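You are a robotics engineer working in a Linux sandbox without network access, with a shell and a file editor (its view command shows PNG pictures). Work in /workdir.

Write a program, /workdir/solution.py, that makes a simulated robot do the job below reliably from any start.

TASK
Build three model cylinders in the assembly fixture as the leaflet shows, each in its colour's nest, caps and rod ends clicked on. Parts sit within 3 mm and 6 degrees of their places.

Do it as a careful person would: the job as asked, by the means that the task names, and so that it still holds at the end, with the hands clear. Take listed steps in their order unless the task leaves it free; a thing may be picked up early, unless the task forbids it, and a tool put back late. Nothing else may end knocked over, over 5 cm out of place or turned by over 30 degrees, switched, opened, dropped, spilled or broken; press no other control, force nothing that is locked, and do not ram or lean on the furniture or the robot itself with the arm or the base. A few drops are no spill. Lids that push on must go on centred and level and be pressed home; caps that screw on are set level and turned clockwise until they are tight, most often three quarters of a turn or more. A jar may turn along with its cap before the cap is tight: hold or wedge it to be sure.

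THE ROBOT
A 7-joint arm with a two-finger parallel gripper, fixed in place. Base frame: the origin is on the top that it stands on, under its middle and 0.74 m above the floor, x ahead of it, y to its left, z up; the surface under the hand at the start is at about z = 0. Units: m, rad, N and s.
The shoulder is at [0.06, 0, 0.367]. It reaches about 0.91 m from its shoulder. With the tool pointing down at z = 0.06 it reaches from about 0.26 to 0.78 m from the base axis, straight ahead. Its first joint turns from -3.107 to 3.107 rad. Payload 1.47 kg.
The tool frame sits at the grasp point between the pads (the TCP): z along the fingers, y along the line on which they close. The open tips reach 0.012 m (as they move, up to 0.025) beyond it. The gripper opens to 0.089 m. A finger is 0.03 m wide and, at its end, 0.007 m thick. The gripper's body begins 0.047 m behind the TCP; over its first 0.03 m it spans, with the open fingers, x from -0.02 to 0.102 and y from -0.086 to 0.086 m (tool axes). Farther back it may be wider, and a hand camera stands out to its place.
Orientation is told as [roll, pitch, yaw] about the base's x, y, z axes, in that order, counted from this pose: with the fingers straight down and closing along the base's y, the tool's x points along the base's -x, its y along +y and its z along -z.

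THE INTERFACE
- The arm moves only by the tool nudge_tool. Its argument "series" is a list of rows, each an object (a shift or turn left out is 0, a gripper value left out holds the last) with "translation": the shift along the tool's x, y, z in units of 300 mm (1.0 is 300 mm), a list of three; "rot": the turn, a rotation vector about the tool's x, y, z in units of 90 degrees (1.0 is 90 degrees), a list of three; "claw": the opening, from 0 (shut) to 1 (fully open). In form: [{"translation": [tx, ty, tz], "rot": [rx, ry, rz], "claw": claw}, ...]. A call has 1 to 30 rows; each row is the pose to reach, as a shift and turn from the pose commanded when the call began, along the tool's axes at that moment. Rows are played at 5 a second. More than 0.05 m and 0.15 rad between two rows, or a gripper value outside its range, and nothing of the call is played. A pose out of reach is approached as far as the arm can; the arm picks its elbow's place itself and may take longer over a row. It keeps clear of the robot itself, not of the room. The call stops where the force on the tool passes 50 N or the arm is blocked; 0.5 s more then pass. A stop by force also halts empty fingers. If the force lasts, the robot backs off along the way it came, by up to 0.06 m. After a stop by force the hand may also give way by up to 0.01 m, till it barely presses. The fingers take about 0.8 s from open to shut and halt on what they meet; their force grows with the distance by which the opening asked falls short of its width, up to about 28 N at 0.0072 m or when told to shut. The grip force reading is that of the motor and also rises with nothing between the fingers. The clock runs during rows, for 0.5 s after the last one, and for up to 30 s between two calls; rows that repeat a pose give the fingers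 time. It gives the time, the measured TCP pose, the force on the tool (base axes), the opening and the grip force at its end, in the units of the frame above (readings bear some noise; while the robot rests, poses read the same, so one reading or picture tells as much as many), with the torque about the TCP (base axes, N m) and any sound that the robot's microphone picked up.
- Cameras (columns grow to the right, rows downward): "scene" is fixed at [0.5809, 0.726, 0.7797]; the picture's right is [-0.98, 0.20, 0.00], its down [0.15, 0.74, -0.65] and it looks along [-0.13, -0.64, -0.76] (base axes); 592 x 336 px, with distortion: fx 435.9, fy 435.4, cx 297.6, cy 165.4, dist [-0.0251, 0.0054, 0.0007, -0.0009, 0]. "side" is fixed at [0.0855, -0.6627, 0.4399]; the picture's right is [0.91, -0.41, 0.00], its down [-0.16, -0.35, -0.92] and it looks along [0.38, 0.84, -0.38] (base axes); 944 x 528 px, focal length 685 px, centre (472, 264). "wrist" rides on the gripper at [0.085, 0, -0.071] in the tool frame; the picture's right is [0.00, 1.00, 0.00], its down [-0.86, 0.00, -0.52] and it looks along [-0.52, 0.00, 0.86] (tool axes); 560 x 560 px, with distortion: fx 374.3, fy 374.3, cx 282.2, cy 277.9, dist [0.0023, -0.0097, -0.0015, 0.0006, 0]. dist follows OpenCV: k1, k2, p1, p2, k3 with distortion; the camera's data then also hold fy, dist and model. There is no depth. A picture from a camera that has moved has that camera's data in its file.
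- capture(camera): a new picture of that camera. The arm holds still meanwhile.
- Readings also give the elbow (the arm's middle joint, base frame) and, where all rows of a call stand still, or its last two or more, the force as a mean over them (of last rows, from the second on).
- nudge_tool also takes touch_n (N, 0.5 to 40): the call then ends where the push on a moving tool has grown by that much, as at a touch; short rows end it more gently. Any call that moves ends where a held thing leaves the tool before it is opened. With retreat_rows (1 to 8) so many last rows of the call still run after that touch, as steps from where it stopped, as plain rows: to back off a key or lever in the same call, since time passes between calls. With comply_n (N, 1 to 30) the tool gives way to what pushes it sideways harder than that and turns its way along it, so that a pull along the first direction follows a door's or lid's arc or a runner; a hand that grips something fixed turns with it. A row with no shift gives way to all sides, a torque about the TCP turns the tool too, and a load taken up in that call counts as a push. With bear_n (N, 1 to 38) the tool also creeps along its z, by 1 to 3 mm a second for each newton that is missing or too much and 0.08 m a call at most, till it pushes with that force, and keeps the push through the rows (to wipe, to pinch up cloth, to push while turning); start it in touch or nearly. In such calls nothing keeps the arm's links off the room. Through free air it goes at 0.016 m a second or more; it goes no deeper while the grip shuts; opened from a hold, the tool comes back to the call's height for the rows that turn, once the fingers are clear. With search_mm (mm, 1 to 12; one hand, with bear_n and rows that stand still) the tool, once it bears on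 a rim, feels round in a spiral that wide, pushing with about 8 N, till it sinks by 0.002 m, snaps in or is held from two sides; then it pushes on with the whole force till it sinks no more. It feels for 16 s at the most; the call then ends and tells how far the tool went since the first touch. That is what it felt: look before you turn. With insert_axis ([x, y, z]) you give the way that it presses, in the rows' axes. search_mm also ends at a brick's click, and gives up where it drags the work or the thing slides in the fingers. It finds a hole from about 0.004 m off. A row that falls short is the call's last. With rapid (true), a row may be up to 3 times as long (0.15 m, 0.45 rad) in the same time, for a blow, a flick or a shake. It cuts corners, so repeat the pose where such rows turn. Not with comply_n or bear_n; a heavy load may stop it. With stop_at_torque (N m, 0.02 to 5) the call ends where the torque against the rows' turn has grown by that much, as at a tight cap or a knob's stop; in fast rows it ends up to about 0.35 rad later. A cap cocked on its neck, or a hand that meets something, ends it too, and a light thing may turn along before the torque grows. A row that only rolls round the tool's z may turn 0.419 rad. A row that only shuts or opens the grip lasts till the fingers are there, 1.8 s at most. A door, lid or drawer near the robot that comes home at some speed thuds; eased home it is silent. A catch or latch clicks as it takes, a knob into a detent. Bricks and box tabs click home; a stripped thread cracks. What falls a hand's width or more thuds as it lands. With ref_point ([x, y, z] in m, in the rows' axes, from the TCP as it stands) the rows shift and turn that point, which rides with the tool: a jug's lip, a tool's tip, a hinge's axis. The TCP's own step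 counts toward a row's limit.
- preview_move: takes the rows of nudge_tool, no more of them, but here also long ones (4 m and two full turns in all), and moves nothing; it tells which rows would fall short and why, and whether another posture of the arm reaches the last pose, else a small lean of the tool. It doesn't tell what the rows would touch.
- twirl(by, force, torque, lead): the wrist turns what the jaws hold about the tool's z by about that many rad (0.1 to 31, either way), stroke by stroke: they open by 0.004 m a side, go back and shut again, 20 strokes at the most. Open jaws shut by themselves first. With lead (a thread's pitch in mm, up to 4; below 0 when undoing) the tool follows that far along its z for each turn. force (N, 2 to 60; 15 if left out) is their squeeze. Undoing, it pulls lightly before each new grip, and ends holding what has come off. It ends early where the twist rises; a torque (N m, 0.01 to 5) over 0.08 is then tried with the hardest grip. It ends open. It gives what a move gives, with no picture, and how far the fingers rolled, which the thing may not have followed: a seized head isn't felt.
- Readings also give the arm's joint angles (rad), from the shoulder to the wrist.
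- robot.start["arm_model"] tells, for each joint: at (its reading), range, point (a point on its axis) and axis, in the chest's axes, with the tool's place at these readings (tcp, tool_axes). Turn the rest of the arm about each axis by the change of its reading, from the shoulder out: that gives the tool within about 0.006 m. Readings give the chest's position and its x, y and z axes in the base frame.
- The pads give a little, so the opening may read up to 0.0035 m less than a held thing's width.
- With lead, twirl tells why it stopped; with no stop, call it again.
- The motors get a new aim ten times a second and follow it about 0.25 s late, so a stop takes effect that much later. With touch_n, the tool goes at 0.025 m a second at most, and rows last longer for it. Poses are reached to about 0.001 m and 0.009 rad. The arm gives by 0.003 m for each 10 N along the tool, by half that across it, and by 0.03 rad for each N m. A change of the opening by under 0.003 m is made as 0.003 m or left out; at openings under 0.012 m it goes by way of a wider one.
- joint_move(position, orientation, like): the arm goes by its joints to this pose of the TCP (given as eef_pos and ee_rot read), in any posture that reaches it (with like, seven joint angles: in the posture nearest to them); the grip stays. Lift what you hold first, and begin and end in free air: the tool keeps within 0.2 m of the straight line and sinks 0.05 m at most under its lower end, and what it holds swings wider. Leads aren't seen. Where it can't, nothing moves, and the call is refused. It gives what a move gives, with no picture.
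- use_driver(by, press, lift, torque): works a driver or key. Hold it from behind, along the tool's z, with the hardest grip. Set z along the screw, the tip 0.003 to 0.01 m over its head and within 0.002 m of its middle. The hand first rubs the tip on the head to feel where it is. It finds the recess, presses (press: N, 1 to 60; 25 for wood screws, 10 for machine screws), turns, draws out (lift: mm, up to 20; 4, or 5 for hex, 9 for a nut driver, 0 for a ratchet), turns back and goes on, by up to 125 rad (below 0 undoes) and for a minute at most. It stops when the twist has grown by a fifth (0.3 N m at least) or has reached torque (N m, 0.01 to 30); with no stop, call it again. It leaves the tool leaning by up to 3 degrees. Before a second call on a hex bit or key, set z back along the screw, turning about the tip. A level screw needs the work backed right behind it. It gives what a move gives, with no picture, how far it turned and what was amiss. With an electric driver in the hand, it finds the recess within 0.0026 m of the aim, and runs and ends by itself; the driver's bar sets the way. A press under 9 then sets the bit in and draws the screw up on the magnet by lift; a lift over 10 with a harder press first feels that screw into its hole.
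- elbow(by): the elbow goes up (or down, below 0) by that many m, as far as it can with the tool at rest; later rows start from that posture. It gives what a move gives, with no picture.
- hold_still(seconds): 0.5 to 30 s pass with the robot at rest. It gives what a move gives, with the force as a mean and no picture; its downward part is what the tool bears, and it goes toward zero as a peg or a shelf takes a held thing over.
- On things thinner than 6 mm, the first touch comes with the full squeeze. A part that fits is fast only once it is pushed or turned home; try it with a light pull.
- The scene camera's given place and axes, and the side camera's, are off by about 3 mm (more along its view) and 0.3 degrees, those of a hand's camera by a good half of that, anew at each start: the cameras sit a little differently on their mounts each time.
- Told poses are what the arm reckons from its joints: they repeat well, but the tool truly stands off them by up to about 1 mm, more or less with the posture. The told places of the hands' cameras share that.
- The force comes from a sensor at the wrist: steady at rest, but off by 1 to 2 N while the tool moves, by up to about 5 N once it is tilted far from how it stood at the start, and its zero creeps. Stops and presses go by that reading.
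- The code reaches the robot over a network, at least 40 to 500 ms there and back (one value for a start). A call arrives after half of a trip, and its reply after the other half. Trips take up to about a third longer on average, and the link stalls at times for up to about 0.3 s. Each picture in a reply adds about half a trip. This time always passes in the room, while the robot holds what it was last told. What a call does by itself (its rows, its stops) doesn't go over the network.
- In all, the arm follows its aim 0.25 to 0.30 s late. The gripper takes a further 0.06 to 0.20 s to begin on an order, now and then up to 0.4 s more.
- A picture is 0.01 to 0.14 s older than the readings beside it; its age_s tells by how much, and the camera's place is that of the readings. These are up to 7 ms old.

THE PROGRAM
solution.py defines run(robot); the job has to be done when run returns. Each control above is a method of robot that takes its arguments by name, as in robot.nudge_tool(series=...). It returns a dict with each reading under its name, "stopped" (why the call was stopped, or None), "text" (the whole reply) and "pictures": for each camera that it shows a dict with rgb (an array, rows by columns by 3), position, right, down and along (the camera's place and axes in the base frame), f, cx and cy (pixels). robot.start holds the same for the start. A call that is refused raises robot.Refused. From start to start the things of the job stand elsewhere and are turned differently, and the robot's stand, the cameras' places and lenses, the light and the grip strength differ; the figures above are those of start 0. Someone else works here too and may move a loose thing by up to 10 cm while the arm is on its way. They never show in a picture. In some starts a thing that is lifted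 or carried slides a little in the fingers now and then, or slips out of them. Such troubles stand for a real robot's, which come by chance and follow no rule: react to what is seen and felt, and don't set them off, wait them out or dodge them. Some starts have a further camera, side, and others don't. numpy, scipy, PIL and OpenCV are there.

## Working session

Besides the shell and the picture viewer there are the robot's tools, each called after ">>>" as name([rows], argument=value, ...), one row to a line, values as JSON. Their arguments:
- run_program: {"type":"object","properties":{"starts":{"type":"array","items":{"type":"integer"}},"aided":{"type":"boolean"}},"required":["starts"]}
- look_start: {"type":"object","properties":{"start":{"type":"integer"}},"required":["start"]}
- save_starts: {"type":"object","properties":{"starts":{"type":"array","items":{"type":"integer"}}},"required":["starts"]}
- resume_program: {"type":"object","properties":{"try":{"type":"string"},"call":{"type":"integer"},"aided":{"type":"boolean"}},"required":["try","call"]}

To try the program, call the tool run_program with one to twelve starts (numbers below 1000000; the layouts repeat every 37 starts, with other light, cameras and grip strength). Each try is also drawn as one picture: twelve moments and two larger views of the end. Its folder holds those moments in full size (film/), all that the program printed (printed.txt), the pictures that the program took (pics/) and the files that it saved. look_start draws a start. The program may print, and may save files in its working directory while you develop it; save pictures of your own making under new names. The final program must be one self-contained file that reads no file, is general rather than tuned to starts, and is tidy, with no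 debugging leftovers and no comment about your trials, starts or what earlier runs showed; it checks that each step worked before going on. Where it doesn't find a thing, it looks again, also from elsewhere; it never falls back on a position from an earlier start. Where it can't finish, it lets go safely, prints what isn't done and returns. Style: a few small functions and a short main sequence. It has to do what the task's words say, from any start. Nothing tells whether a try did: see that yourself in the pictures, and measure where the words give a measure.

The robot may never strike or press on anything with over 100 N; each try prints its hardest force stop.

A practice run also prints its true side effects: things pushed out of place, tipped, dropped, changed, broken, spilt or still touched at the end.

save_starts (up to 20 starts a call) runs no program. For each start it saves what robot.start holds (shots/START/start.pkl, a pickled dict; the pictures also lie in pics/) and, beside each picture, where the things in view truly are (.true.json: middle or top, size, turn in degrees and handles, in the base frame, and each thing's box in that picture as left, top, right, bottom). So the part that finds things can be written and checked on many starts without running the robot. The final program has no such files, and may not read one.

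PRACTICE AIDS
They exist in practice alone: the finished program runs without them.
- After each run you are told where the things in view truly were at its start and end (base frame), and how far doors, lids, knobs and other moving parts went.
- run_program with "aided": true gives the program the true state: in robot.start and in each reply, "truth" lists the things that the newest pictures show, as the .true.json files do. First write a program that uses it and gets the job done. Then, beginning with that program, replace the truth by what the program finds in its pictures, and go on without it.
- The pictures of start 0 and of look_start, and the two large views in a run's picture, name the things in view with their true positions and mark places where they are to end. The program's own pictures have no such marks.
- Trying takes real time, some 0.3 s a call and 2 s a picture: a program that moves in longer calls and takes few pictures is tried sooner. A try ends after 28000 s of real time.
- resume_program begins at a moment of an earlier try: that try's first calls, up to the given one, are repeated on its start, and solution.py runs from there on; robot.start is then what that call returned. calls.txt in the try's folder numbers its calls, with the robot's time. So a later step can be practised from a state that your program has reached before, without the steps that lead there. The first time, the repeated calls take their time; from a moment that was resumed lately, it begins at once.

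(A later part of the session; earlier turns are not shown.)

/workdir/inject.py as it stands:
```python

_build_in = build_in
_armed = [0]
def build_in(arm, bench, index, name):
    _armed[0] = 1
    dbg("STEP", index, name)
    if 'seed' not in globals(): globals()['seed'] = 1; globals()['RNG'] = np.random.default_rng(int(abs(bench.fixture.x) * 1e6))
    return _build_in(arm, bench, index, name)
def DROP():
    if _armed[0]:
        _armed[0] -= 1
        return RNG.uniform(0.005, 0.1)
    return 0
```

```bash
cd /workdir; ls; cat build.sh; wc -l src/*.py
```

```text
__pycache__
base.py
build.sh
cam.py
cs.py
dev.py
ds.py
ed.py
el.py
ev.py
ev2.py
inject.py
lg.sh
mont.py
off.py
pics
replay.py
resume.py
runs
shots
sm.py
solution.py
src
src_v1
src_v2
start0
t1.py
t10.py
t11.py
t12.py
t13.py
t14.py
t15.py
t16.py
t17.py
t18.py
t19.py
t2.py
t20.py
t21.py
t22.py
t23.py
t24.py
t25.py
t26.py
t27.py
t28.py
t29.py
t3.py
t30.py
t31.py
t32.py
t33.py
t34.py
t4.py
t5.py
t6.py
t6b.py
t7.py
t8.py
t9.py
tr.py
ts.sh
vis.py
#!/bin/bash
cd /workdir
if [ "$1" = dev ]; then cat src/[0-9]*.py dev.py > solution.py; else cat src/[0-9]*.py | grep -v '^ *dbg(' > solution.py; fi
[ "$2" = inject ] && cat inject.py >> solution.py
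python3 -m py_compile solution.py && wc -l solution.py
  180 src/10_head.py
   85 src/20_view.py
   56 src/30_fixture.py
  144 src/40_parts.py
   95 src/45_fallen.py
   96 src/50_bench.py
  142 src/60_arm.py
  136 src/70_plan.py
  115 src/80_look.py
  174 src/90_job.py
 1223 total
```

```bash
cd /workdir; cat src/10_head.py src/20_view.py src/30_fixture.py
```

```text
"""Builds three model cylinders in the assembly fixture, step by step as the leaflet shows."""
import itertools
from collections import namedtuple

import cv2
import numpy as np
from scipy.ndimage import maximum_filter1d
from scipy.optimize import least_squares
from scipy.spatial import cKDTree
from scipy.spatial.transform import Rotation

UP = np.array([0.0, 0.0, 1.0])

# The robot. Boxes are (low corner, high corner).
SHOULDER = np.array([0.06, 0.0, 0.367])
FOREARM = 0.3512
HINDMOST_ELBOW = (-0.08, 0.287)
OPEN = 0.0888
CAMERA = np.array([0.085, 0.0, -0.071])
CAMERA_AXES = np.array([[0, 1, 0], [-0.857, 0, -0.5153], [-0.5153, 0, 0.857]])
PLATE = ((-0.14, -0.14, 0.068), (0.141, 0.211, 0.101))
HAND = [((-0.025, -0.05, -0.08), (0.025, 0.05, -0.047)), ((-0.042, -0.05, -0.2), (0.042, 0.05, -0.072)),
        ((0.0, -0.035, -0.13), (0.107, 0.035, -0.06)), ((-0.068, -0.035, -0.17), (0.0, 0.035, -0.085)),
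        ((-0.07, -0.07, -0.33), (0.07, 0.07, -0.19)), ((-0.125, -0.06, -0.3), (0.0, 0.06, -0.2))]
HALF_PAD = 0.0155

# The fixture, in its own frame: x along the nests, y away from the labels, origin under the middle nest.
NEST_X = (-0.075, 0.0, 0.075)
TOP = 0.0162
SWATCHES = [((x - 0.028, -0.0455, TOP), (x - 0.012, -0.0325, TOP)) for x in NEST_X]
LABELS = [((x - 0.009, -0.0455, TOP), (x + 0.029, -0.0325, TOP)) for x in NEST_X]
TABS = [((x - 0.009, -0.017, 0), (x + 0.009, 0.005, 0.008)) for x in (-0.129, 0.129)]
FIXTURE = [((-0.12, -0.051, 0), (0.12, 0.039, TOP))] + TABS
WORK_AREA = ((-0.41, -0.27, 0), (0.41, 0.26, 0))

# The leaflet on its easel, in its own frame: origin under the middle of its lower edge.
LEAFLET = np.array([[x, y, z] for x in (-0.21, 0.21) for y, z in ((0, 0), (0.19, 0.265), (0.19, 0))])

# The parts. A solid is a list of (radius, bottom, top), its main body first. `shade` bounds the brightness
# against the bench, `grip` is the width, bottom and top of the place to hold, `seat` the foot's built-in height.
Kind = namedtuple("Kind", "hue shade solid grip seat")
SHELL = ((0.0198, 0.002, 0.025), (0.0172, 0.025, 0.025))
LARGE_PISTON = ((0.0164, 0.001, 0.0055), (0.005, 0.006, 0.047))
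SMALL_PISTON = ((0.0121, 0.001, 0.0058), (0.0045, 0.006, 0.048))
COIL = ((0.008, 0.0005, 0.0105),)
LID = ((0.02, 0.004, 0.011), (0.0165, 0.001, 0.001), (0.006, 0.001, 0.001), (0.006, 0.011, 0.011))
KNOB = ((0.009, 0, 0.015), (0.0055, 0, 0))
FINE = {"spring": COIL + tuple((r, z, z) for r, z in ((0.0068, 0.0005), (0.0068, 0.0105), (0.008, 0.004), (0.008, 0.007))),
        "rod end": ((0.009, 0, 0.0147), (0.0073, 0.0147, 0.0167), (0.0055, 0, 0), (0.009, 0.0095, 0.0095))}
KINDS = {
    "red housing": Kind("red", (0, 9), SHELL, (0.04, 0.010, 0.025), 0.009),
    "black housing": Kind("grey", (0, 0.55), SHELL, (0.04, 0.010, 0.025), 0.009),
    "silver housing": Kind("grey", (0.55, 9), SHELL, (0.04, 0.010, 0.025), 0.009),
    "large piston": Kind("grey", (0, 0.6), LARGE_PISTON, (0.01, 0.028, 0.046), 0.013),
    "small piston": Kind("grey", (0.75, 9), SMALL_PISTON, (0.01, 0.028, 0.046), 0.013),
    "spring": Kind("grey", (0.4, 0.92), COIL, (0.016, 0.002, 0.011), 0.019),
    "cap": Kind("blue", (0, 9), LID, (0.04, 0.005, 0.011), 0.031),
    "rod end": Kind("yellow", (0, 9), KNOB, (0.018, 0.003, 0.015), 0.0525),
}


class Trouble(Exception):
    """A step can't be done."""


# ---------------------------------------------------------------- geometry

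def unit(v):
    return v / np.maximum(np.linalg.norm(v, axis=-1, keepdims=True), 1e-12)


def wrap(angle):
    return (angle + np.pi) % (2 * np.pi) - np.pi


def flat(angle):
    return np.array([np.cos(angle), np.sin(angle), 0.0])


def about_z(angle):
    return np.array([flat(angle), flat(angle + np.pi / 2), UP]).T


def at_height(p, z):
    return np.array([p[0], p[1], z])


def bearing(p):
    return np.arctan2(p[1] - SHOULDER[1], p[0] - SHOULDER[0])


def span(p):
    return np.hypot(p[0] - SHOULDER[0], p[1] - SHOULDER[1])


def tool_axes(heading, tilt=0.0):
    """The tool with its camera toward `heading` and its fingers leaning that way by `tilt`."""
    c, s = np.cos(tilt), np.sin(tilt)
    return about_z(heading) @ np.array([[c, 0, s], [0, -1, 0], [s, 0, -c]])


def tip_length(width):
    """How far the finger tips reach beyond the TCP: they swing on 55 mm links."""
    return np.sqrt(0.055 ** 2 - (width / 2 - 0.009) ** 2) - 0.030


def finger_boxes(width):
    """Tips, shanks and knuckles of both fingers, in the tool frame."""
    y, z = width / 2, tip_length(width)
    one = [((-0.0155, y, z - 0.02), (0.0155, y + 0.0075, z)),
           ((-0.0155, y, z - 0.06), (0.0155, y + 0.0145, z - 0.018)),
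           ((-0.02, y, z - 0.085), (0.02, y + 0.042, z - 0.042))]
    return one + [((a[0], -b[1], a[2]), (b[0], -a[1], b[2])) for a, b in one]


def box_points(box, step=1.0):
    axes = [np.linspace(a, b, 1 + int(np.ceil((b - a) / step))) for a, b in zip(*box)]
    return np.stack(np.meshgrid(*axes, indexing="ij"), -1).reshape(-1, 3)


def box_distance(points, box):
    beyond = np.maximum(np.array(box[0]) - points, points - np.array(box[1]))
    return np.linalg.norm(np.maximum(beyond, 0), axis=-1) + np.minimum(beyond.max(-1), 0)


def circle(radius, z, count=40):
    """Points of a level circle and its tangents there."""
    a = np.arange(count) * 2 * np.pi / count
    return (np.c_[radius * np.cos(a), radius * np.sin(a), np.full(count, z)],
            np.c_[-np.sin(a), np.cos(a), np.zeros(count)])


def along(axis):
    """Axes whose z is `axis`."""
    return Rotation.from_euler("yz", [np.arccos(np.clip(axis[2], -1, 1)), np.arctan2(axis[1], axis[0])]).as_matrix()


def directions(count):
    """Unit vectors spread evenly over all sides."""
    z = np.linspace(1, -1, count)
    return np.array([np.sqrt(1 - h * h) * flat(2.39996 * i) + h * UP for i, h in enumerate(z)])


class Part(namedtuple("Part", "name solid at axis score")):
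    """A solid with its foot `at`; `axis` points from there to its top."""

    @classmethod
    def upright(cls, name, at):
        return cls(name, KINDS[name].solid, np.array(at, float), UP, 0.0)

    @property
    def stands(self):
        return self.axis[2] == 1 and self.at[2] == 0

    @property
    def height(self):
        return max(top for _, _, top in self.solid)

    @property
    def middle(self):
        return self.at + self.axis * self.height / 2

    @property
    def points(self):
        rings = [circle(radius, z, 24)[0] for radius, *ends in self.solid for z in ends]
        return self.at + np.vstack(rings) @ along(self.axis).T

    def placed(self, middle, axis):
        return self._replace(at=middle - axis * self.height / 2, axis=axis)


class Frame(namedtuple("Frame", "x y yaw")):
    """A frame that lies on the table."""

    def to_base(self, points):
        return np.asarray(points) @ about_z(self.yaw).T + [self.x, self.y, 0]

    def from_base(self, points):
        return (np.asarray(points) - [self.x, self.y, 0]) @ about_z(self.yaw)


# ---------------------------------------------------------------- pictures

class View:
    """A hand camera picture with its camera; `mount` corrects the told place and axes."""

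    def __init__(self, picture, mount, width):
        self.rgb = np.asarray(picture["rgb"], np.float32)
        axes = np.array([picture["right"], picture["down"], picture["along"]])
        self.told = np.array(picture["position"], float), Rotation.from_matrix(axes).as_matrix()
        self.focal = np.array([picture["f"], picture.get("fy", picture["f"])])
        self.centre = np.array([picture["cx"], picture["cy"]])
        self.dist = np.array(picture.get("dist", np.zeros(5)), float)
        self.remount(mount)
        self.bench = np.median(self.rgb, (0, 1)) + 5
        self.free = np.zeros(self.rgb.shape[:2], np.uint8)
        self.free[2:-25, 2:-2] = 1
        self.tool = self.told[1].T @ CAMERA_AXES
        self.tcp = self.told[0] - self.tool @ CAMERA
        for box in finger_boxes(width):
            self.hide(self.tcp + box_points(box, 0.01) @ self.tool.T, 6)

    def remount(self, mount):
        position, axes = self.told
        self.eye = position + axes.T @ mount[:3]
        self.axes = Rotation.from_rotvec(mount[3:]).as_matrix() @ axes

    def project(self, points):
        q = (points - self.eye) @ self.axes.T
        xy = np.clip(q[..., :2] / np.maximum(q[..., 2:], 1e-3), -1.5, 1.5)
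        x, y, r2 = xy[..., 0], xy[..., 1], (xy ** 2).sum(-1)
        k1, k2, p1, p2 = self.dist[:4]
        gain = 1 + r2 * (k1 + r2 * k2)
        return np.stack([x * gain + 2 * p1 * x * y + p2 * (r2 + 2 * x * x),
                         y * gain + 2 * p2 * x * y + p1 * (r2 + 2 * y * y)], -1) * self.focal + self.centre

    def on_plane(self, pixel, z):
        ray = np.append((np.asarray(pixel) - self.centre) / self.focal, 1) @ self.axes
        return self.eye + ray * (z - self.eye[2]) / min(ray[2], -1e-3)

    def sample(self, pixels, image=None):
        image = self.rgb if image is None else image
        grid = pixels.reshape(-1, pixels.shape[-2], 2).astype(np.float32)
        return cv2.remap(image, grid, None, cv2.INTER_LINEAR).reshape(pixels.shape[:-1] + image.shape[2:])

    def colours(self, points):
        return self.sample(self.project(points))

    def sees(self, points):
        return self.sample(self.project(points), self.free) > 0

    def shows(self, points, share=1.0):
        return self.sees(points).mean() >= share and np.linalg.norm(points[0] - self.eye) < 0.55

    def hide(self, points, margin=3):
        """Mask the convex hull of those points that are in or near the field of view."""
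        q = (points - self.eye) @ self.axes.T
        points = points[abs(q[:, :2]).max(1) < 1.5 * q[:, 2]]
        if len(points):
            hull = cv2.convexHull(self.project(points).astype(np.int32))
            cv2.fillConvexPoly(self.free, hull, 0)
            cv2.polylines(self.free, [hull], True, 0, 2 * margin)

    def edges(self, points, tangents, reach):
        """The strongest edge within `reach` pixels of each point: its pixel, normal and weight."""
        pixels = self.project(points)
        along = unit(self.project(points + 1e-4 * tangents) - pixels)
        normal = along[:, ::-1] * [1, -1]
        steps = np.arange(-reach - 1.5, reach + 1.6, 0.5)
        lines = pixels[:, None] + steps[:, None] * normal[:, None]
        left, middle, right = (self.sample(lines + side * along[:, None]) for side in (-1.5, 0, 1.5))
        profile, steps = (left + middle + right) / 3, steps[2:-2]
        slope = (np.linalg.norm(profile[:, 4:] - profile[:, :-4], axis=2)
                 - np.linalg.norm(left - right, axis=2)[:, 2:-2])
        best = 1 + np.argmax((slope * np.exp(-0.5 * (steps / reach) ** 2))[:, 1:-1], 1)
        a, b, c = (slope[np.arange(len(best)), best + k] for k in (-1, 0, 1))
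        offset = steps[best] + np.clip(0.25 * (a - c) / np.minimum(a - 2 * b + c, -1e-3), -0.5, 0.5)
        found = pixels + offset[:, None] * normal
        free = (self.sample(pixels, self.free) > 0) & (self.sample(found, self.free) > 0)
        return found, normal, np.clip((b - 2) / 12, 0, 1) * free


def reddish(rgb):
    return rgb[..., 0] > 1.45 * rgb[..., 1:].max(-1) + 10


# ---------------------------------------------------------------- finding the fixture

def label_edges():
    points, tangents = [], []
    for box in SWATCHES + LABELS:
        corners = box_points(box)[[0, 1, 3, 2, 0]]
        for a, b in zip(corners, corners[1:]):
            share = np.linspace(0.12, 0.88, int(np.linalg.norm(b - a) / 0.0025))[:, None]
            points.append(a + share * (b - a))
            tangents.append(unit(b - a) + 0 * share)
    return np.vstack(points), np.vstack(tangents)


def fit_fixture(views, frame, mount, reaches):
    """Fit the fixture's place and the camera's mount to the label edges; also the share that agrees."""
    points, tangents = label_edges()
    leeway = np.repeat([0.002, 0.003], 3) * (1 if len(views) > 2 else 0.01)

    def misses(x, matches):
        model = Frame(*x[:3]).to_base(points)
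        for view, (found, normal, _) in zip(views, matches):
            view.remount(x[3:])
            yield ((view.project(model) - found) * normal).sum(1)

    def cost(x, matches):
        return np.concatenate([m * w for m, (_, _, w) in zip(misses(x, matches), matches)]
                              + [(x[3:] - mount) / leeway])

    x = np.r_[frame, mount]
    for reach in reaches:
        frame = Frame(*x[:3])
        matches = [v.edges(frame.to_base(points), tangents @ about_z(frame.yaw).T, reach) for v in views]
        x = least_squares(cost, x, args=(matches,), loss="cauchy", f_scale=reach / 3, x_scale=0.001).x
    agree = np.mean([(abs(m) < 0.8) * w for m, (_, _, w) in zip(misses(x, matches), matches)])
    return Frame(*x[:3]), x[3:], agree


def spot_fixture(view):
    """The fixture's frame, from its red swatch and the row of labels; None if it isn't in view."""
    strip = box_points(((-0.115, -0.05, TOP), (0.115, -0.028, TOP)), 0.003)
    strip = strip[np.all([box_distance(strip, box) > 0.001 for box in SWATCHES], 0)]
    white = np.any([box_distance(strip, box) < 1e-6 for box in LABELS], 0)
    pattern, yaws = unit(white - white.mean()), np.radians(np.arange(0, 360, 2))
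    _, _, stats, centres = cv2.connectedComponentsWithStats((reddish(view.rgb) * view.free).astype(np.uint8))
    guesses = []
    for centre, swatch in itertools.product(centres[1:][stats[1:, 4] > 15], SWATCHES):
        anchor, middle = view.on_plane(centre, TOP), np.mean(swatch, 0)
        frames = [Frame(*(anchor - about_z(yaw) @ middle)[:2], yaw) for yaw in yaws]
        grey = view.colours(np.array([f.to_base(strip) for f in frames])).mean(-1)
        likeness = unit(grey - grey.mean(1, keepdims=True)) @ pattern
        guesses.append((likeness.max(), frames[likeness.argmax()]))
    fits = [fit_fixture([view], frame, np.zeros(6), (3, 2, 2)) for _, frame in sorted(guesses)[-4:]]
    frame, _, agree = max(fits, key=lambda fit: fit[2], default=(None, None, 0))
    return frame if agree > 0.78 else None
```

```bash
cd /workdir; cat src/40_parts.py src/45_fallen.py src/50_bench.py
```

```text
def fit_leaflet(views, fixture):
    """The leaflet's frame: its paper is warmer in colour than the bench all along its border."""
    share = np.linspace(0.05, 0.95, 20)[:, None]
    left, top_left, _, right, top_right, _ = LEAFLET
    border = np.vstack([left + share * (right - left), left + share / 2 * (top_left - left),
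                        right + share / 2 * (top_right - right)])
    inward = np.repeat([unit(top_left - left), [1, 0, 0], [-1, 0, 0]], len(share), 0)

    def contrast(place, gap):
        sides = fixture.to_base(Frame(*place).to_base(border + gap * np.array([inward, -inward])))
        total = 0
        for view in views:
            warmth = np.log(view.colours(sides) + 1) @ [1, 0, -1]
            total += np.sum(np.clip(warmth[0] - warmth[1], -0.12, 0.12) * view.sees(sides).all(0))
        return total

    place = np.array([0.0, 0.22, 0.0])
    for share_of_range, gap in ((1.0, 0.01), (0.4, 0.004), (0.15, 0.002)):
        for sweep in ([0, 0.1, 0], [0.2, 0, 0], [0, 0, 0.12]):
            tries = place + np.outer(np.linspace(-1, 1, 41) * share_of_range, sweep)
            scores = np.array([contrast(p, gap) for p in tries])
            place = tries[scores >= scores.max() - 0.03 * np.ptp(scores)].mean(0)
    return Frame(*fixture.to_base(place)[:2], fixture.yaw + place[2])


# ---------------------------------------------------------------- finding parts

def outline(part, eye):
    """The edges of a part that show from `eye`, and their tangents."""
    axes = along(part.axis)
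    eye = (eye - part.at) @ axes
    pieces, distance, side = [], np.hypot(*eye[:2]), np.arctan2(eye[1], eye[0])
    for radius, bottom, top in part.solid:
        pieces += [circle(radius, z, int(24 + 2000 * radius)) for z in {bottom, top}]
        if distance > radius:
            rise = np.arange(bottom + 0.001, top, 0.002 * np.linalg.norm(eye) / distance)[:, None] * UP
            pieces += [(rise + radius * flat(side + sign * np.arccos(radius / distance)), UP + 0 * rise)
                       for sign in (-1, 1)]
    points, tangents = (np.vstack(column) for column in zip(*pieces))
    rays, hidden = eye - points, np.zeros(len(points), bool)
    nearest = -(points * rays)[:, :2].sum(1) / (rays[:, :2] ** 2).sum(1)
    for radius, bottom, top in part.solid:
        first, last = np.sort(([bottom + 1e-5, top - 1e-5] - points[:, 2:]) / rays[:, 2:]).T
        closest = points + rays * np.clip(nearest, np.maximum(first, 0), last)[:, None]
        hidden |= (top > bottom) & (last > 0) & (np.hypot(*closest.T[:2]) < radius - 5e-5)
    return part.at + points[~hidden] @ axes.T, tangents[~hidden] @ axes.T


def match_outline(view, part, reach):
    """For each point of the outline: how it moves as the part shifts and tips, how far its edge is, and a
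    weight. These distances and `reach` count in tolerances: 1.2 pixels, or 0.8 mm if that is more."""
    points, tangents = outline(part, view.eye)
    tolerance = max(1.2, 0.0008 * view.focal[0] / np.linalg.norm(view.eye - part.at))
    found, normal, weight = view.edges(points, tangents, reach * tolerance)
    pixels, normal = view.project(points), normal / tolerance
    moves = list(np.eye(3)) + [np.cross(e, points - part.middle) / part.height for e in along(part.axis).T[:2]]
    slopes = [((view.project(points + 1e-4 * move) - pixels) * normal).sum(1) / 1e-4 for move in moves]
    shown = max(view.sees(points).sum(), 0.7 * len(points))
    return np.transpose(slopes), ((found - pixels) * normal).sum(1), weight / shown


def fit_part(views, part, reaches=(3, 2), loose=False):
    """Shift a part level, or move it freely if `loose`, till its outline fits; also each view's score up to 1."""
    free = np.r_[1, 1, [loose] * 3]
    for reach in reaches:
        matches = [match_outline(view, part, reach) for view in views]
        slopes, misses, weights = (np.concatenate(column) for column in zip(*matches))
        slopes, move = slopes * free, np.zeros(5)
        for scale in np.maximum(reach / 2.0 ** np.arange(5), 0.8):
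            trust = weights / weights.max(initial=1e-9) / (1 + ((misses - slopes @ move) / scale) ** 2)
            move = np.linalg.solve(slopes.T * trust @ slopes + 1e5 * np.eye(5), slopes.T @ (trust * misses))
        tipped = part.placed(part.middle + move[:3], unit(along(part.axis) @ [move[4], -move[3], part.height]))
        part = tipped if loose else part._replace(at=part.at + move[:3])
    return part, np.array([weight @ (abs(miss - slope @ move) < 1) for slope, miss, weight in matches])


def structure(image, blur):
    """The picture's gradients as squared complex numbers, so that their sign doesn't count."""
    image = cv2.GaussianBlur(image, (0, 0), blur)
    return ((cv2.Sobel(image, -1, 1, 0) + 1j * cv2.Sobel(image, -1, 0, 1)) ** 2).sum(-1)


def edge_field(image, free):
    """The picture's edges as complex numbers: twice the normal's angle, and a strength up to 1."""
    field = structure(image, 0.8)
    return field * free / (abs(field) + 40 ** 2)


def rims(view):
    """Yield nameless standing parts wherever the picture, redrawn as from straight above, shows a solid's
    top rim or any turn of a spring."""
    step = view.eye[2] / 330
    middle = view.on_plane(view.centre, 0.0)
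    middle = view.eye + (middle - view.eye) * min(1.0, 2 * view.eye[2] / np.linalg.norm(middle - view.eye))
    x, y = np.meshgrid(*[np.arange(-320, 320) * step] * 2)
    pixels = view.project(np.dstack([middle[0] + x, middle[1] + y, 0 * x]))
    field = edge_field(view.sample(pixels), view.sample(pixels, view.free))
    for solid in {kind.solid for kind in KINDS.values()}:
        radius, _, top = solid[0]
        gain = view.eye[2] / (view.eye[2] - top)
        size = int(radius * gain / step) + 3
        u, v = np.meshgrid(*[np.arange(-size, size + 1)] * 2)
        rim = np.exp(-(np.hypot(u, v) - radius * gain / step) ** 2)
        kernel = rim / rim.sum() * np.exp(2j * np.arctan2(v, u))
        score = sum(cv2.filter2D(np.float32(f(field)), -1, f(kernel)) for f in (np.real, np.imag))
        peaks = (score > 0.27) & (score == cv2.dilate(score, np.ones((size, size))))
        for spot in np.c_[middle[0] + x[peaks], middle[1] + y[peaks]]:
            for z in (0.0, top / 2, top) if solid == COIL else (top,):
                yield Part(None, solid, at_height(spot + (view.eye[:2] - spot) * z / view.eye[2], 0.0), UP, 0.0)


def appearance(view, part):
    """The colour of a standing part's top in parts of the bench's, and the share of plain bench around it."""
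    radius, _, top = part.solid[0]
    lean = top / 2 * np.linalg.norm((view.eye - part.at)[:2]) / view.eye[2]
    face = np.vstack([circle(share * radius, top)[0] for share in (0.6, 0.75, 0.9)]) + part.at
    around = np.vstack([circle(radius + lean + gap, top / 2)[0] for gap in (0.003, 0.007, 0.011)]) + part.at
    face, around = (view.colours(p)[view.sees(p)] + 5 for p in (face, around))
    if min(len(face), len(around)) < 20:
        return np.ones(3), 0.0
    shade = np.median(around, 0)
    even, tinted = abs(np.log(around / shade)).max(1) < 0.2, np.ptp(np.log(around / view.bench), axis=1) > 0.13
    return np.median(face, 0) / shade, np.mean(even & ~tinted)


def hue(colour):
    red, green, blue = colour
    return "red" if red > 1.6 * green else "yellow" if red > 1.6 * blue else "blue" if blue > 1.4 * red else "grey"


def identify(views, guess):
    """The part that stands here with this shape, by all the views that show the place; else None."""
    views = [view for view in views if view.shows(guess.points, 0.7)]
    if not views:
        return None
    part, fits = fit_part(views, guess)
    colours, plain = zip(*(appearance(view, part) for view in views))
    colour, score = np.median(colours, 0), np.mean(fits * plain) * (1 if len(views) > 1 else 0.85)
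    for name, kind in KINDS.items():
        if (kind.solid, kind.hue) == (part.solid, hue(colour)) and kind.shade[0] < colour[1] < kind.shade[1]:
            return part._replace(name=name, score=score) if score > 0.25 else None
    return None


# ---------------------------------------------------------------- finding a part that lies anyhow

def drawn(view, part):
    """A part's outline in the picture: well-spaced pixels, and normals in the form that edge_field gives."""
    points, tangents = outline(part, view.eye)
    pixels = view.project(points)
    normals = (unit(view.project(points + 1e-4 * tangents) - pixels) @ [1j, -1]) ** 2
    _, apart = np.unique(np.rint(pixels / 2.5) @ [1, 1j], return_index=True)
    return pixels[apart], normals[apart]


def blurred(view, sigma):
    """The picture's sharp edges, thinned to their middle and then spread by `sigma`."""
    fine, coarse = (structure(view.rgb, blur) for blur in (0.8, 2.0))
    crest = np.maximum(np.sqrt(abs(fine)) - np.sqrt(abs(coarse)), 0) ** 2
    field = np.exp(1j * np.angle(fine)) * view.free * crest / (crest + 8 ** 2)
    return cv2.GaussianBlur(np.float32(np.dstack([field.real, field.imag])), (0, 0), sigma)


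def agreement(view, field, guesses, middles):
    """How well the picture's edges run along each guess's outline if it is moved to each of `middles`."""
    centre = view.project(guesses[0].middle)
    step = 0.0022 * view.focal[0] / ((guesses[0].middle - view.eye) @ view.axes[2])
    kernels = np.zeros((len(guesses), 27, 27), np.complex64)
    for kernel, guess in zip(kernels, guesses):
        pixels, normals = drawn(view, guess)
        column, row = np.clip(np.rint((pixels - centre) / step).astype(int) + 13, 0, 26).T
        np.add.at(kernel, (row, column), normals / len(pixels))
    cells, index = np.unique(np.rint((view.project(middles) - centre) / step) @ [1, 1j], return_inverse=True)
    window = np.dstack(np.meshgrid(*[np.arange(-13, 14)] * 2)).reshape(-1, 2)
    patches = view.sample(np.float32(centre + step * np.c_[cells.real, cells.imag])[:, None] + np.float32(step * window), field)
    return (patches.reshape(len(cells), -1) @ kernels.view(np.float32).reshape(len(guesses), -1).T)[index]


def rough_poses(views, part, spot):
    """Yield the likeliest distinct poses of a part in each square around the spot."""
    fields, axes = [blurred(view, 2.0) for view in views], directions(max(120, int(6500 * part.height)))
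    cell = box_points(((-0.026, -0.026, -0.02), (0.026, 0.026, 0.03)), 0.0025)
    for square in at_height(spot, 0.025) + box_points(((-0.081, -0.081, 0), (0.081, 0.081, 0)), 0.055):
        guesses = [part.placed(square, axis) for axis in axes]
        scores = sum(agreement(view, field, guesses, square + cell) for view, field in zip(views, fields))
        scores *= cell[:, 2:] + [guess.points[:, 2].min() for guess in guesses] > -0.003
        for _ in range(5):
            i, k = np.unravel_index(scores.argmax(), scores.shape)
            yield guesses[k]._replace(at=guesses[k].at + cell[i], score=scores[i, k])
            scores[np.ix_(np.linalg.norm(cell - cell[i], axis=1) < 0.012, abs(axes @ axes[k]) > 0.94)] = 0


def body_hue(views, part):
    radius, bottom, top = part.solid[0]
    body = part._replace(solid=[(0.6 * radius, (bottom + top) / 2, (bottom + top) / 2)]).points
    return hue(np.median([view.colours(body) / view.bench for view in views], (0, 1)))


def evidence(views, fields, part):
    """How well the edges bear out a part, up to 1; the more of its outline shows, the more it counts."""
    met, count = 0.0, 0.0
    for view, field in zip(views, fields):
        pixels, normals = drawn(view, part)
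        met += (view.sample(pixels, field) @ [1, 1j] * normals.conj()).real.sum()
        count += 2500 * part.solid[0][0] + np.where(view.sample(pixels, view.free), 1, 0.4).sum()
    return met / count + 0.02 * part.axis[2] * (part.name != "spring") + (hollowness(views, part) if part.name == "rod end" else 0.0)


def hollowness(views, part):
    """Above 0 if a part's foot shows and has a dark hole, below 0 if it shows and has none."""
    rings = [part._replace(solid=[(radius, 0, 0)]).points for radius in (0.002, 0.0072)]
    shades = [np.divide(*(np.median(view.colours(ring)) + 5 for ring in rings))
              for view in views if unit(part.at - view.eye) @ part.axis > 0.3]
    return np.clip(0.85 - np.array(shades), -0.1, 0.1).sum() / len(views)


def locate(views, name, spot):
    """The best match for a part near the spot, whichever way it lies; None if nothing is like it."""
    model = Part(name, FINE.get(name, KINDS[name].solid), spot, UP, 0.0)
    rough = sorted(rough_poses(views, model, spot), key=lambda guess: -guess.score)
    found, fields = [], [blurred(view, 0.7) for view in views]
    for guess in [guess for guess in rough if body_hue(views, guess) == KINDS[name].hue][:20]:
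        for sign in (1, -1):
            part, _ = fit_part(views, guess.placed(guess.middle, sign * guess.axis), (5, 4, 3, 3, 2, 2), True)
            if part.points[:, 2].min() > -0.003:
                found.append(settled(part._replace(score=evidence(views, fields, part))))
    dbg("located", [(p.middle.round(4).tolist(), round(np.degrees(np.arccos(p.axis[2]))), round(float(p.score), 2)) for p in sorted(found, key=lambda p: -p.score)[:30 if "LOG" not in globals() else 4]])
    return max(found, key=lambda part: part.score, default=None)


def settled(part):
    """A spring has no wrong way up, and what is about upright on the bench stands there."""
    if part.name == "spring" and part.axis[2] < 0:
        part = part.placed(part.middle, -part.axis)
    if part.axis[2] > 0.93 and part.at[2] < 0.003:
        part = Part.upright(part.name, at_height(part.middle, 0.0))._replace(score=part.score)
    return part


# ---------------------------------------------------------------- what is known of the bench

class Bench:
    """The fixture, the leaflet, the loose parts and what has been built so far."""

    def __init__(self, fixture):
        self.fixture, self.leaflet, self.parts = fixture, None, []
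        self.nests = [fixture.to_base([x, 0, 0]) for x in NEST_X]
        self.built = [[] for _ in NEST_X]

    def assemblies(self):
        """The points of what stands in each nest."""
        return [np.vstack([part.points for part in parts]) for parts in self.built if parts]

    def things(self, but=None):
        """Points on the fixture and on all parts."""
        return np.vstack([self.fixture.to_base(box_points(((*a[:2], b[2]), b), 0.004)) for a, b in FIXTURE]
                         + [part.points for part in self.parts if part is not but]
                         + self.assemblies())

    def easel(self):
        """Points on the leaflet and on the floor of its easel."""
        left, top, _, right = LEAFLET[:4]
        shares = box_points(((0, 0, 0), (1, 1, 0)), 0.03)
        paper = left + shares[:, :1] * (right - left) + shares[:, 1:2] * (top - left)
        return self.leaflet.to_base(np.vstack([paper, box_points((left, LEAFLET[5]), 0.015)]))

    def obstacles(self, but=None):
        """Points on everything that the hand has to keep off."""
        wall = self.leaflet.to_base(box_points(((-0.7, 0.2, 0), (0.7, 0.2, 0.4)), 0.03))
        plate = box_points((np.subtract(PLATE[0], 0.008), np.add(PLATE[1], 0.008)), 0.015)
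        column = [circle(0.09, z)[0] for z in np.arange(0, 0.4, 0.03)]
        return np.vstack([self.things(but), self.easel(), wall, plate] + column)

    def mask(self, view):
        """Hide all that isn't open bench from a view, and measure the bench's colour in it."""
        fixture = [self.fixture.to_base(box_points(box, 0.02)) for box in FIXTURE]
        for points in fixture + self.assemblies() + [self.easel(), box_points(PLATE, 0.02)]:
            view.hide(points, 2)
        spots = self.fixture.to_base(box_points(WORK_AREA, 0.01))
        if view.sees(spots).sum() > 50:
            view.bench = np.median(view.colours(spots)[view.sees(spots)], 0) + 5

    def mask_known(self, view, marks):
        """Hide the known loose parts and the edges of what is built from a view; the fixture's too if `marks`."""
        hidden = [self.easel(), box_points(PLATE, 0.02)] + [part.points for part in self.parts if part.score > 0.4]
        edges = [outline(part, view.eye)[0] for part in itertools.chain(*self.built)]
        if marks:
            rim = self.fixture.to_base(box_points(FIXTURE[0])[[1, 3, 7, 5, 1]])
            edges += [np.linspace(a, b, 200) for a, b in zip(rim, rim[1:])]
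            hidden += [self.fixture.to_base(box_points(box)) for box in SWATCHES + LABELS + TABS]
        for points in hidden:
            view.hide(points, 2)
        for pixel in itertools.chain(*map(view.project, edges)):
            cv2.circle(view.free, np.rint(pixel).astype(int), 3, 0, -1)

    def spots(self):
        """Places on the bench that the upright tool reaches with ease."""
        grid = self.fixture.to_base(box_points(((-0.34, -0.2, 0), (0.34, 0.16, 0)), 0.02))
        return [spot for spot in grid if 0.28 < span(spot) < 0.66]

    def has_room(self, at, radius):
        local = self.fixture.from_base(at)
        return (box_distance(local, WORK_AREA) < 0.11
                and min(box_distance(local, box) for box in FIXTURE) > radius - 0.004)

    def note(self, views):
        """Take in the parts that these pictures show and drop those that they show to be gone."""
        for view in views:
            self.mask(view)
        guesses = [identify([view], guess) for view in views for guess in rims(view)
                   if self.has_room(guess.at, guess.solid[0][0])]
        standing, parts = [p for p in self.parts if p.stands], [p for p in self.parts if not p.stands]
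        found = [identify(views, guess) for guess in guesses + standing if guess]
        ranked = [(part.score, part) for part in found if part]
        ranked += [(old.score - 0.2, old) for old in standing if not is_gone(old, views)]
        for _, part in sorted(ranked, key=lambda entry: -entry[0]):
            if not any(overlap(part, other) for other in parts):
                parts.append(part)
        self.parts = parts

    def surest(self, name):
        return max((part for part in self.parts if part.name == name), key=lambda p: p.score, default=None)

    def forget(self, part):
        self.parts = [other for other in self.parts if other is not part]


def overlap(a, b):
    return np.linalg.norm((a.middle - b.middle)[:2]) < a.solid[0][0] + b.solid[0][0] - 0.002


def is_gone(part, views):
    return any(view.shows(part.points) and fit_part([view], part)[1][0] < 0.2 for view in views)
```

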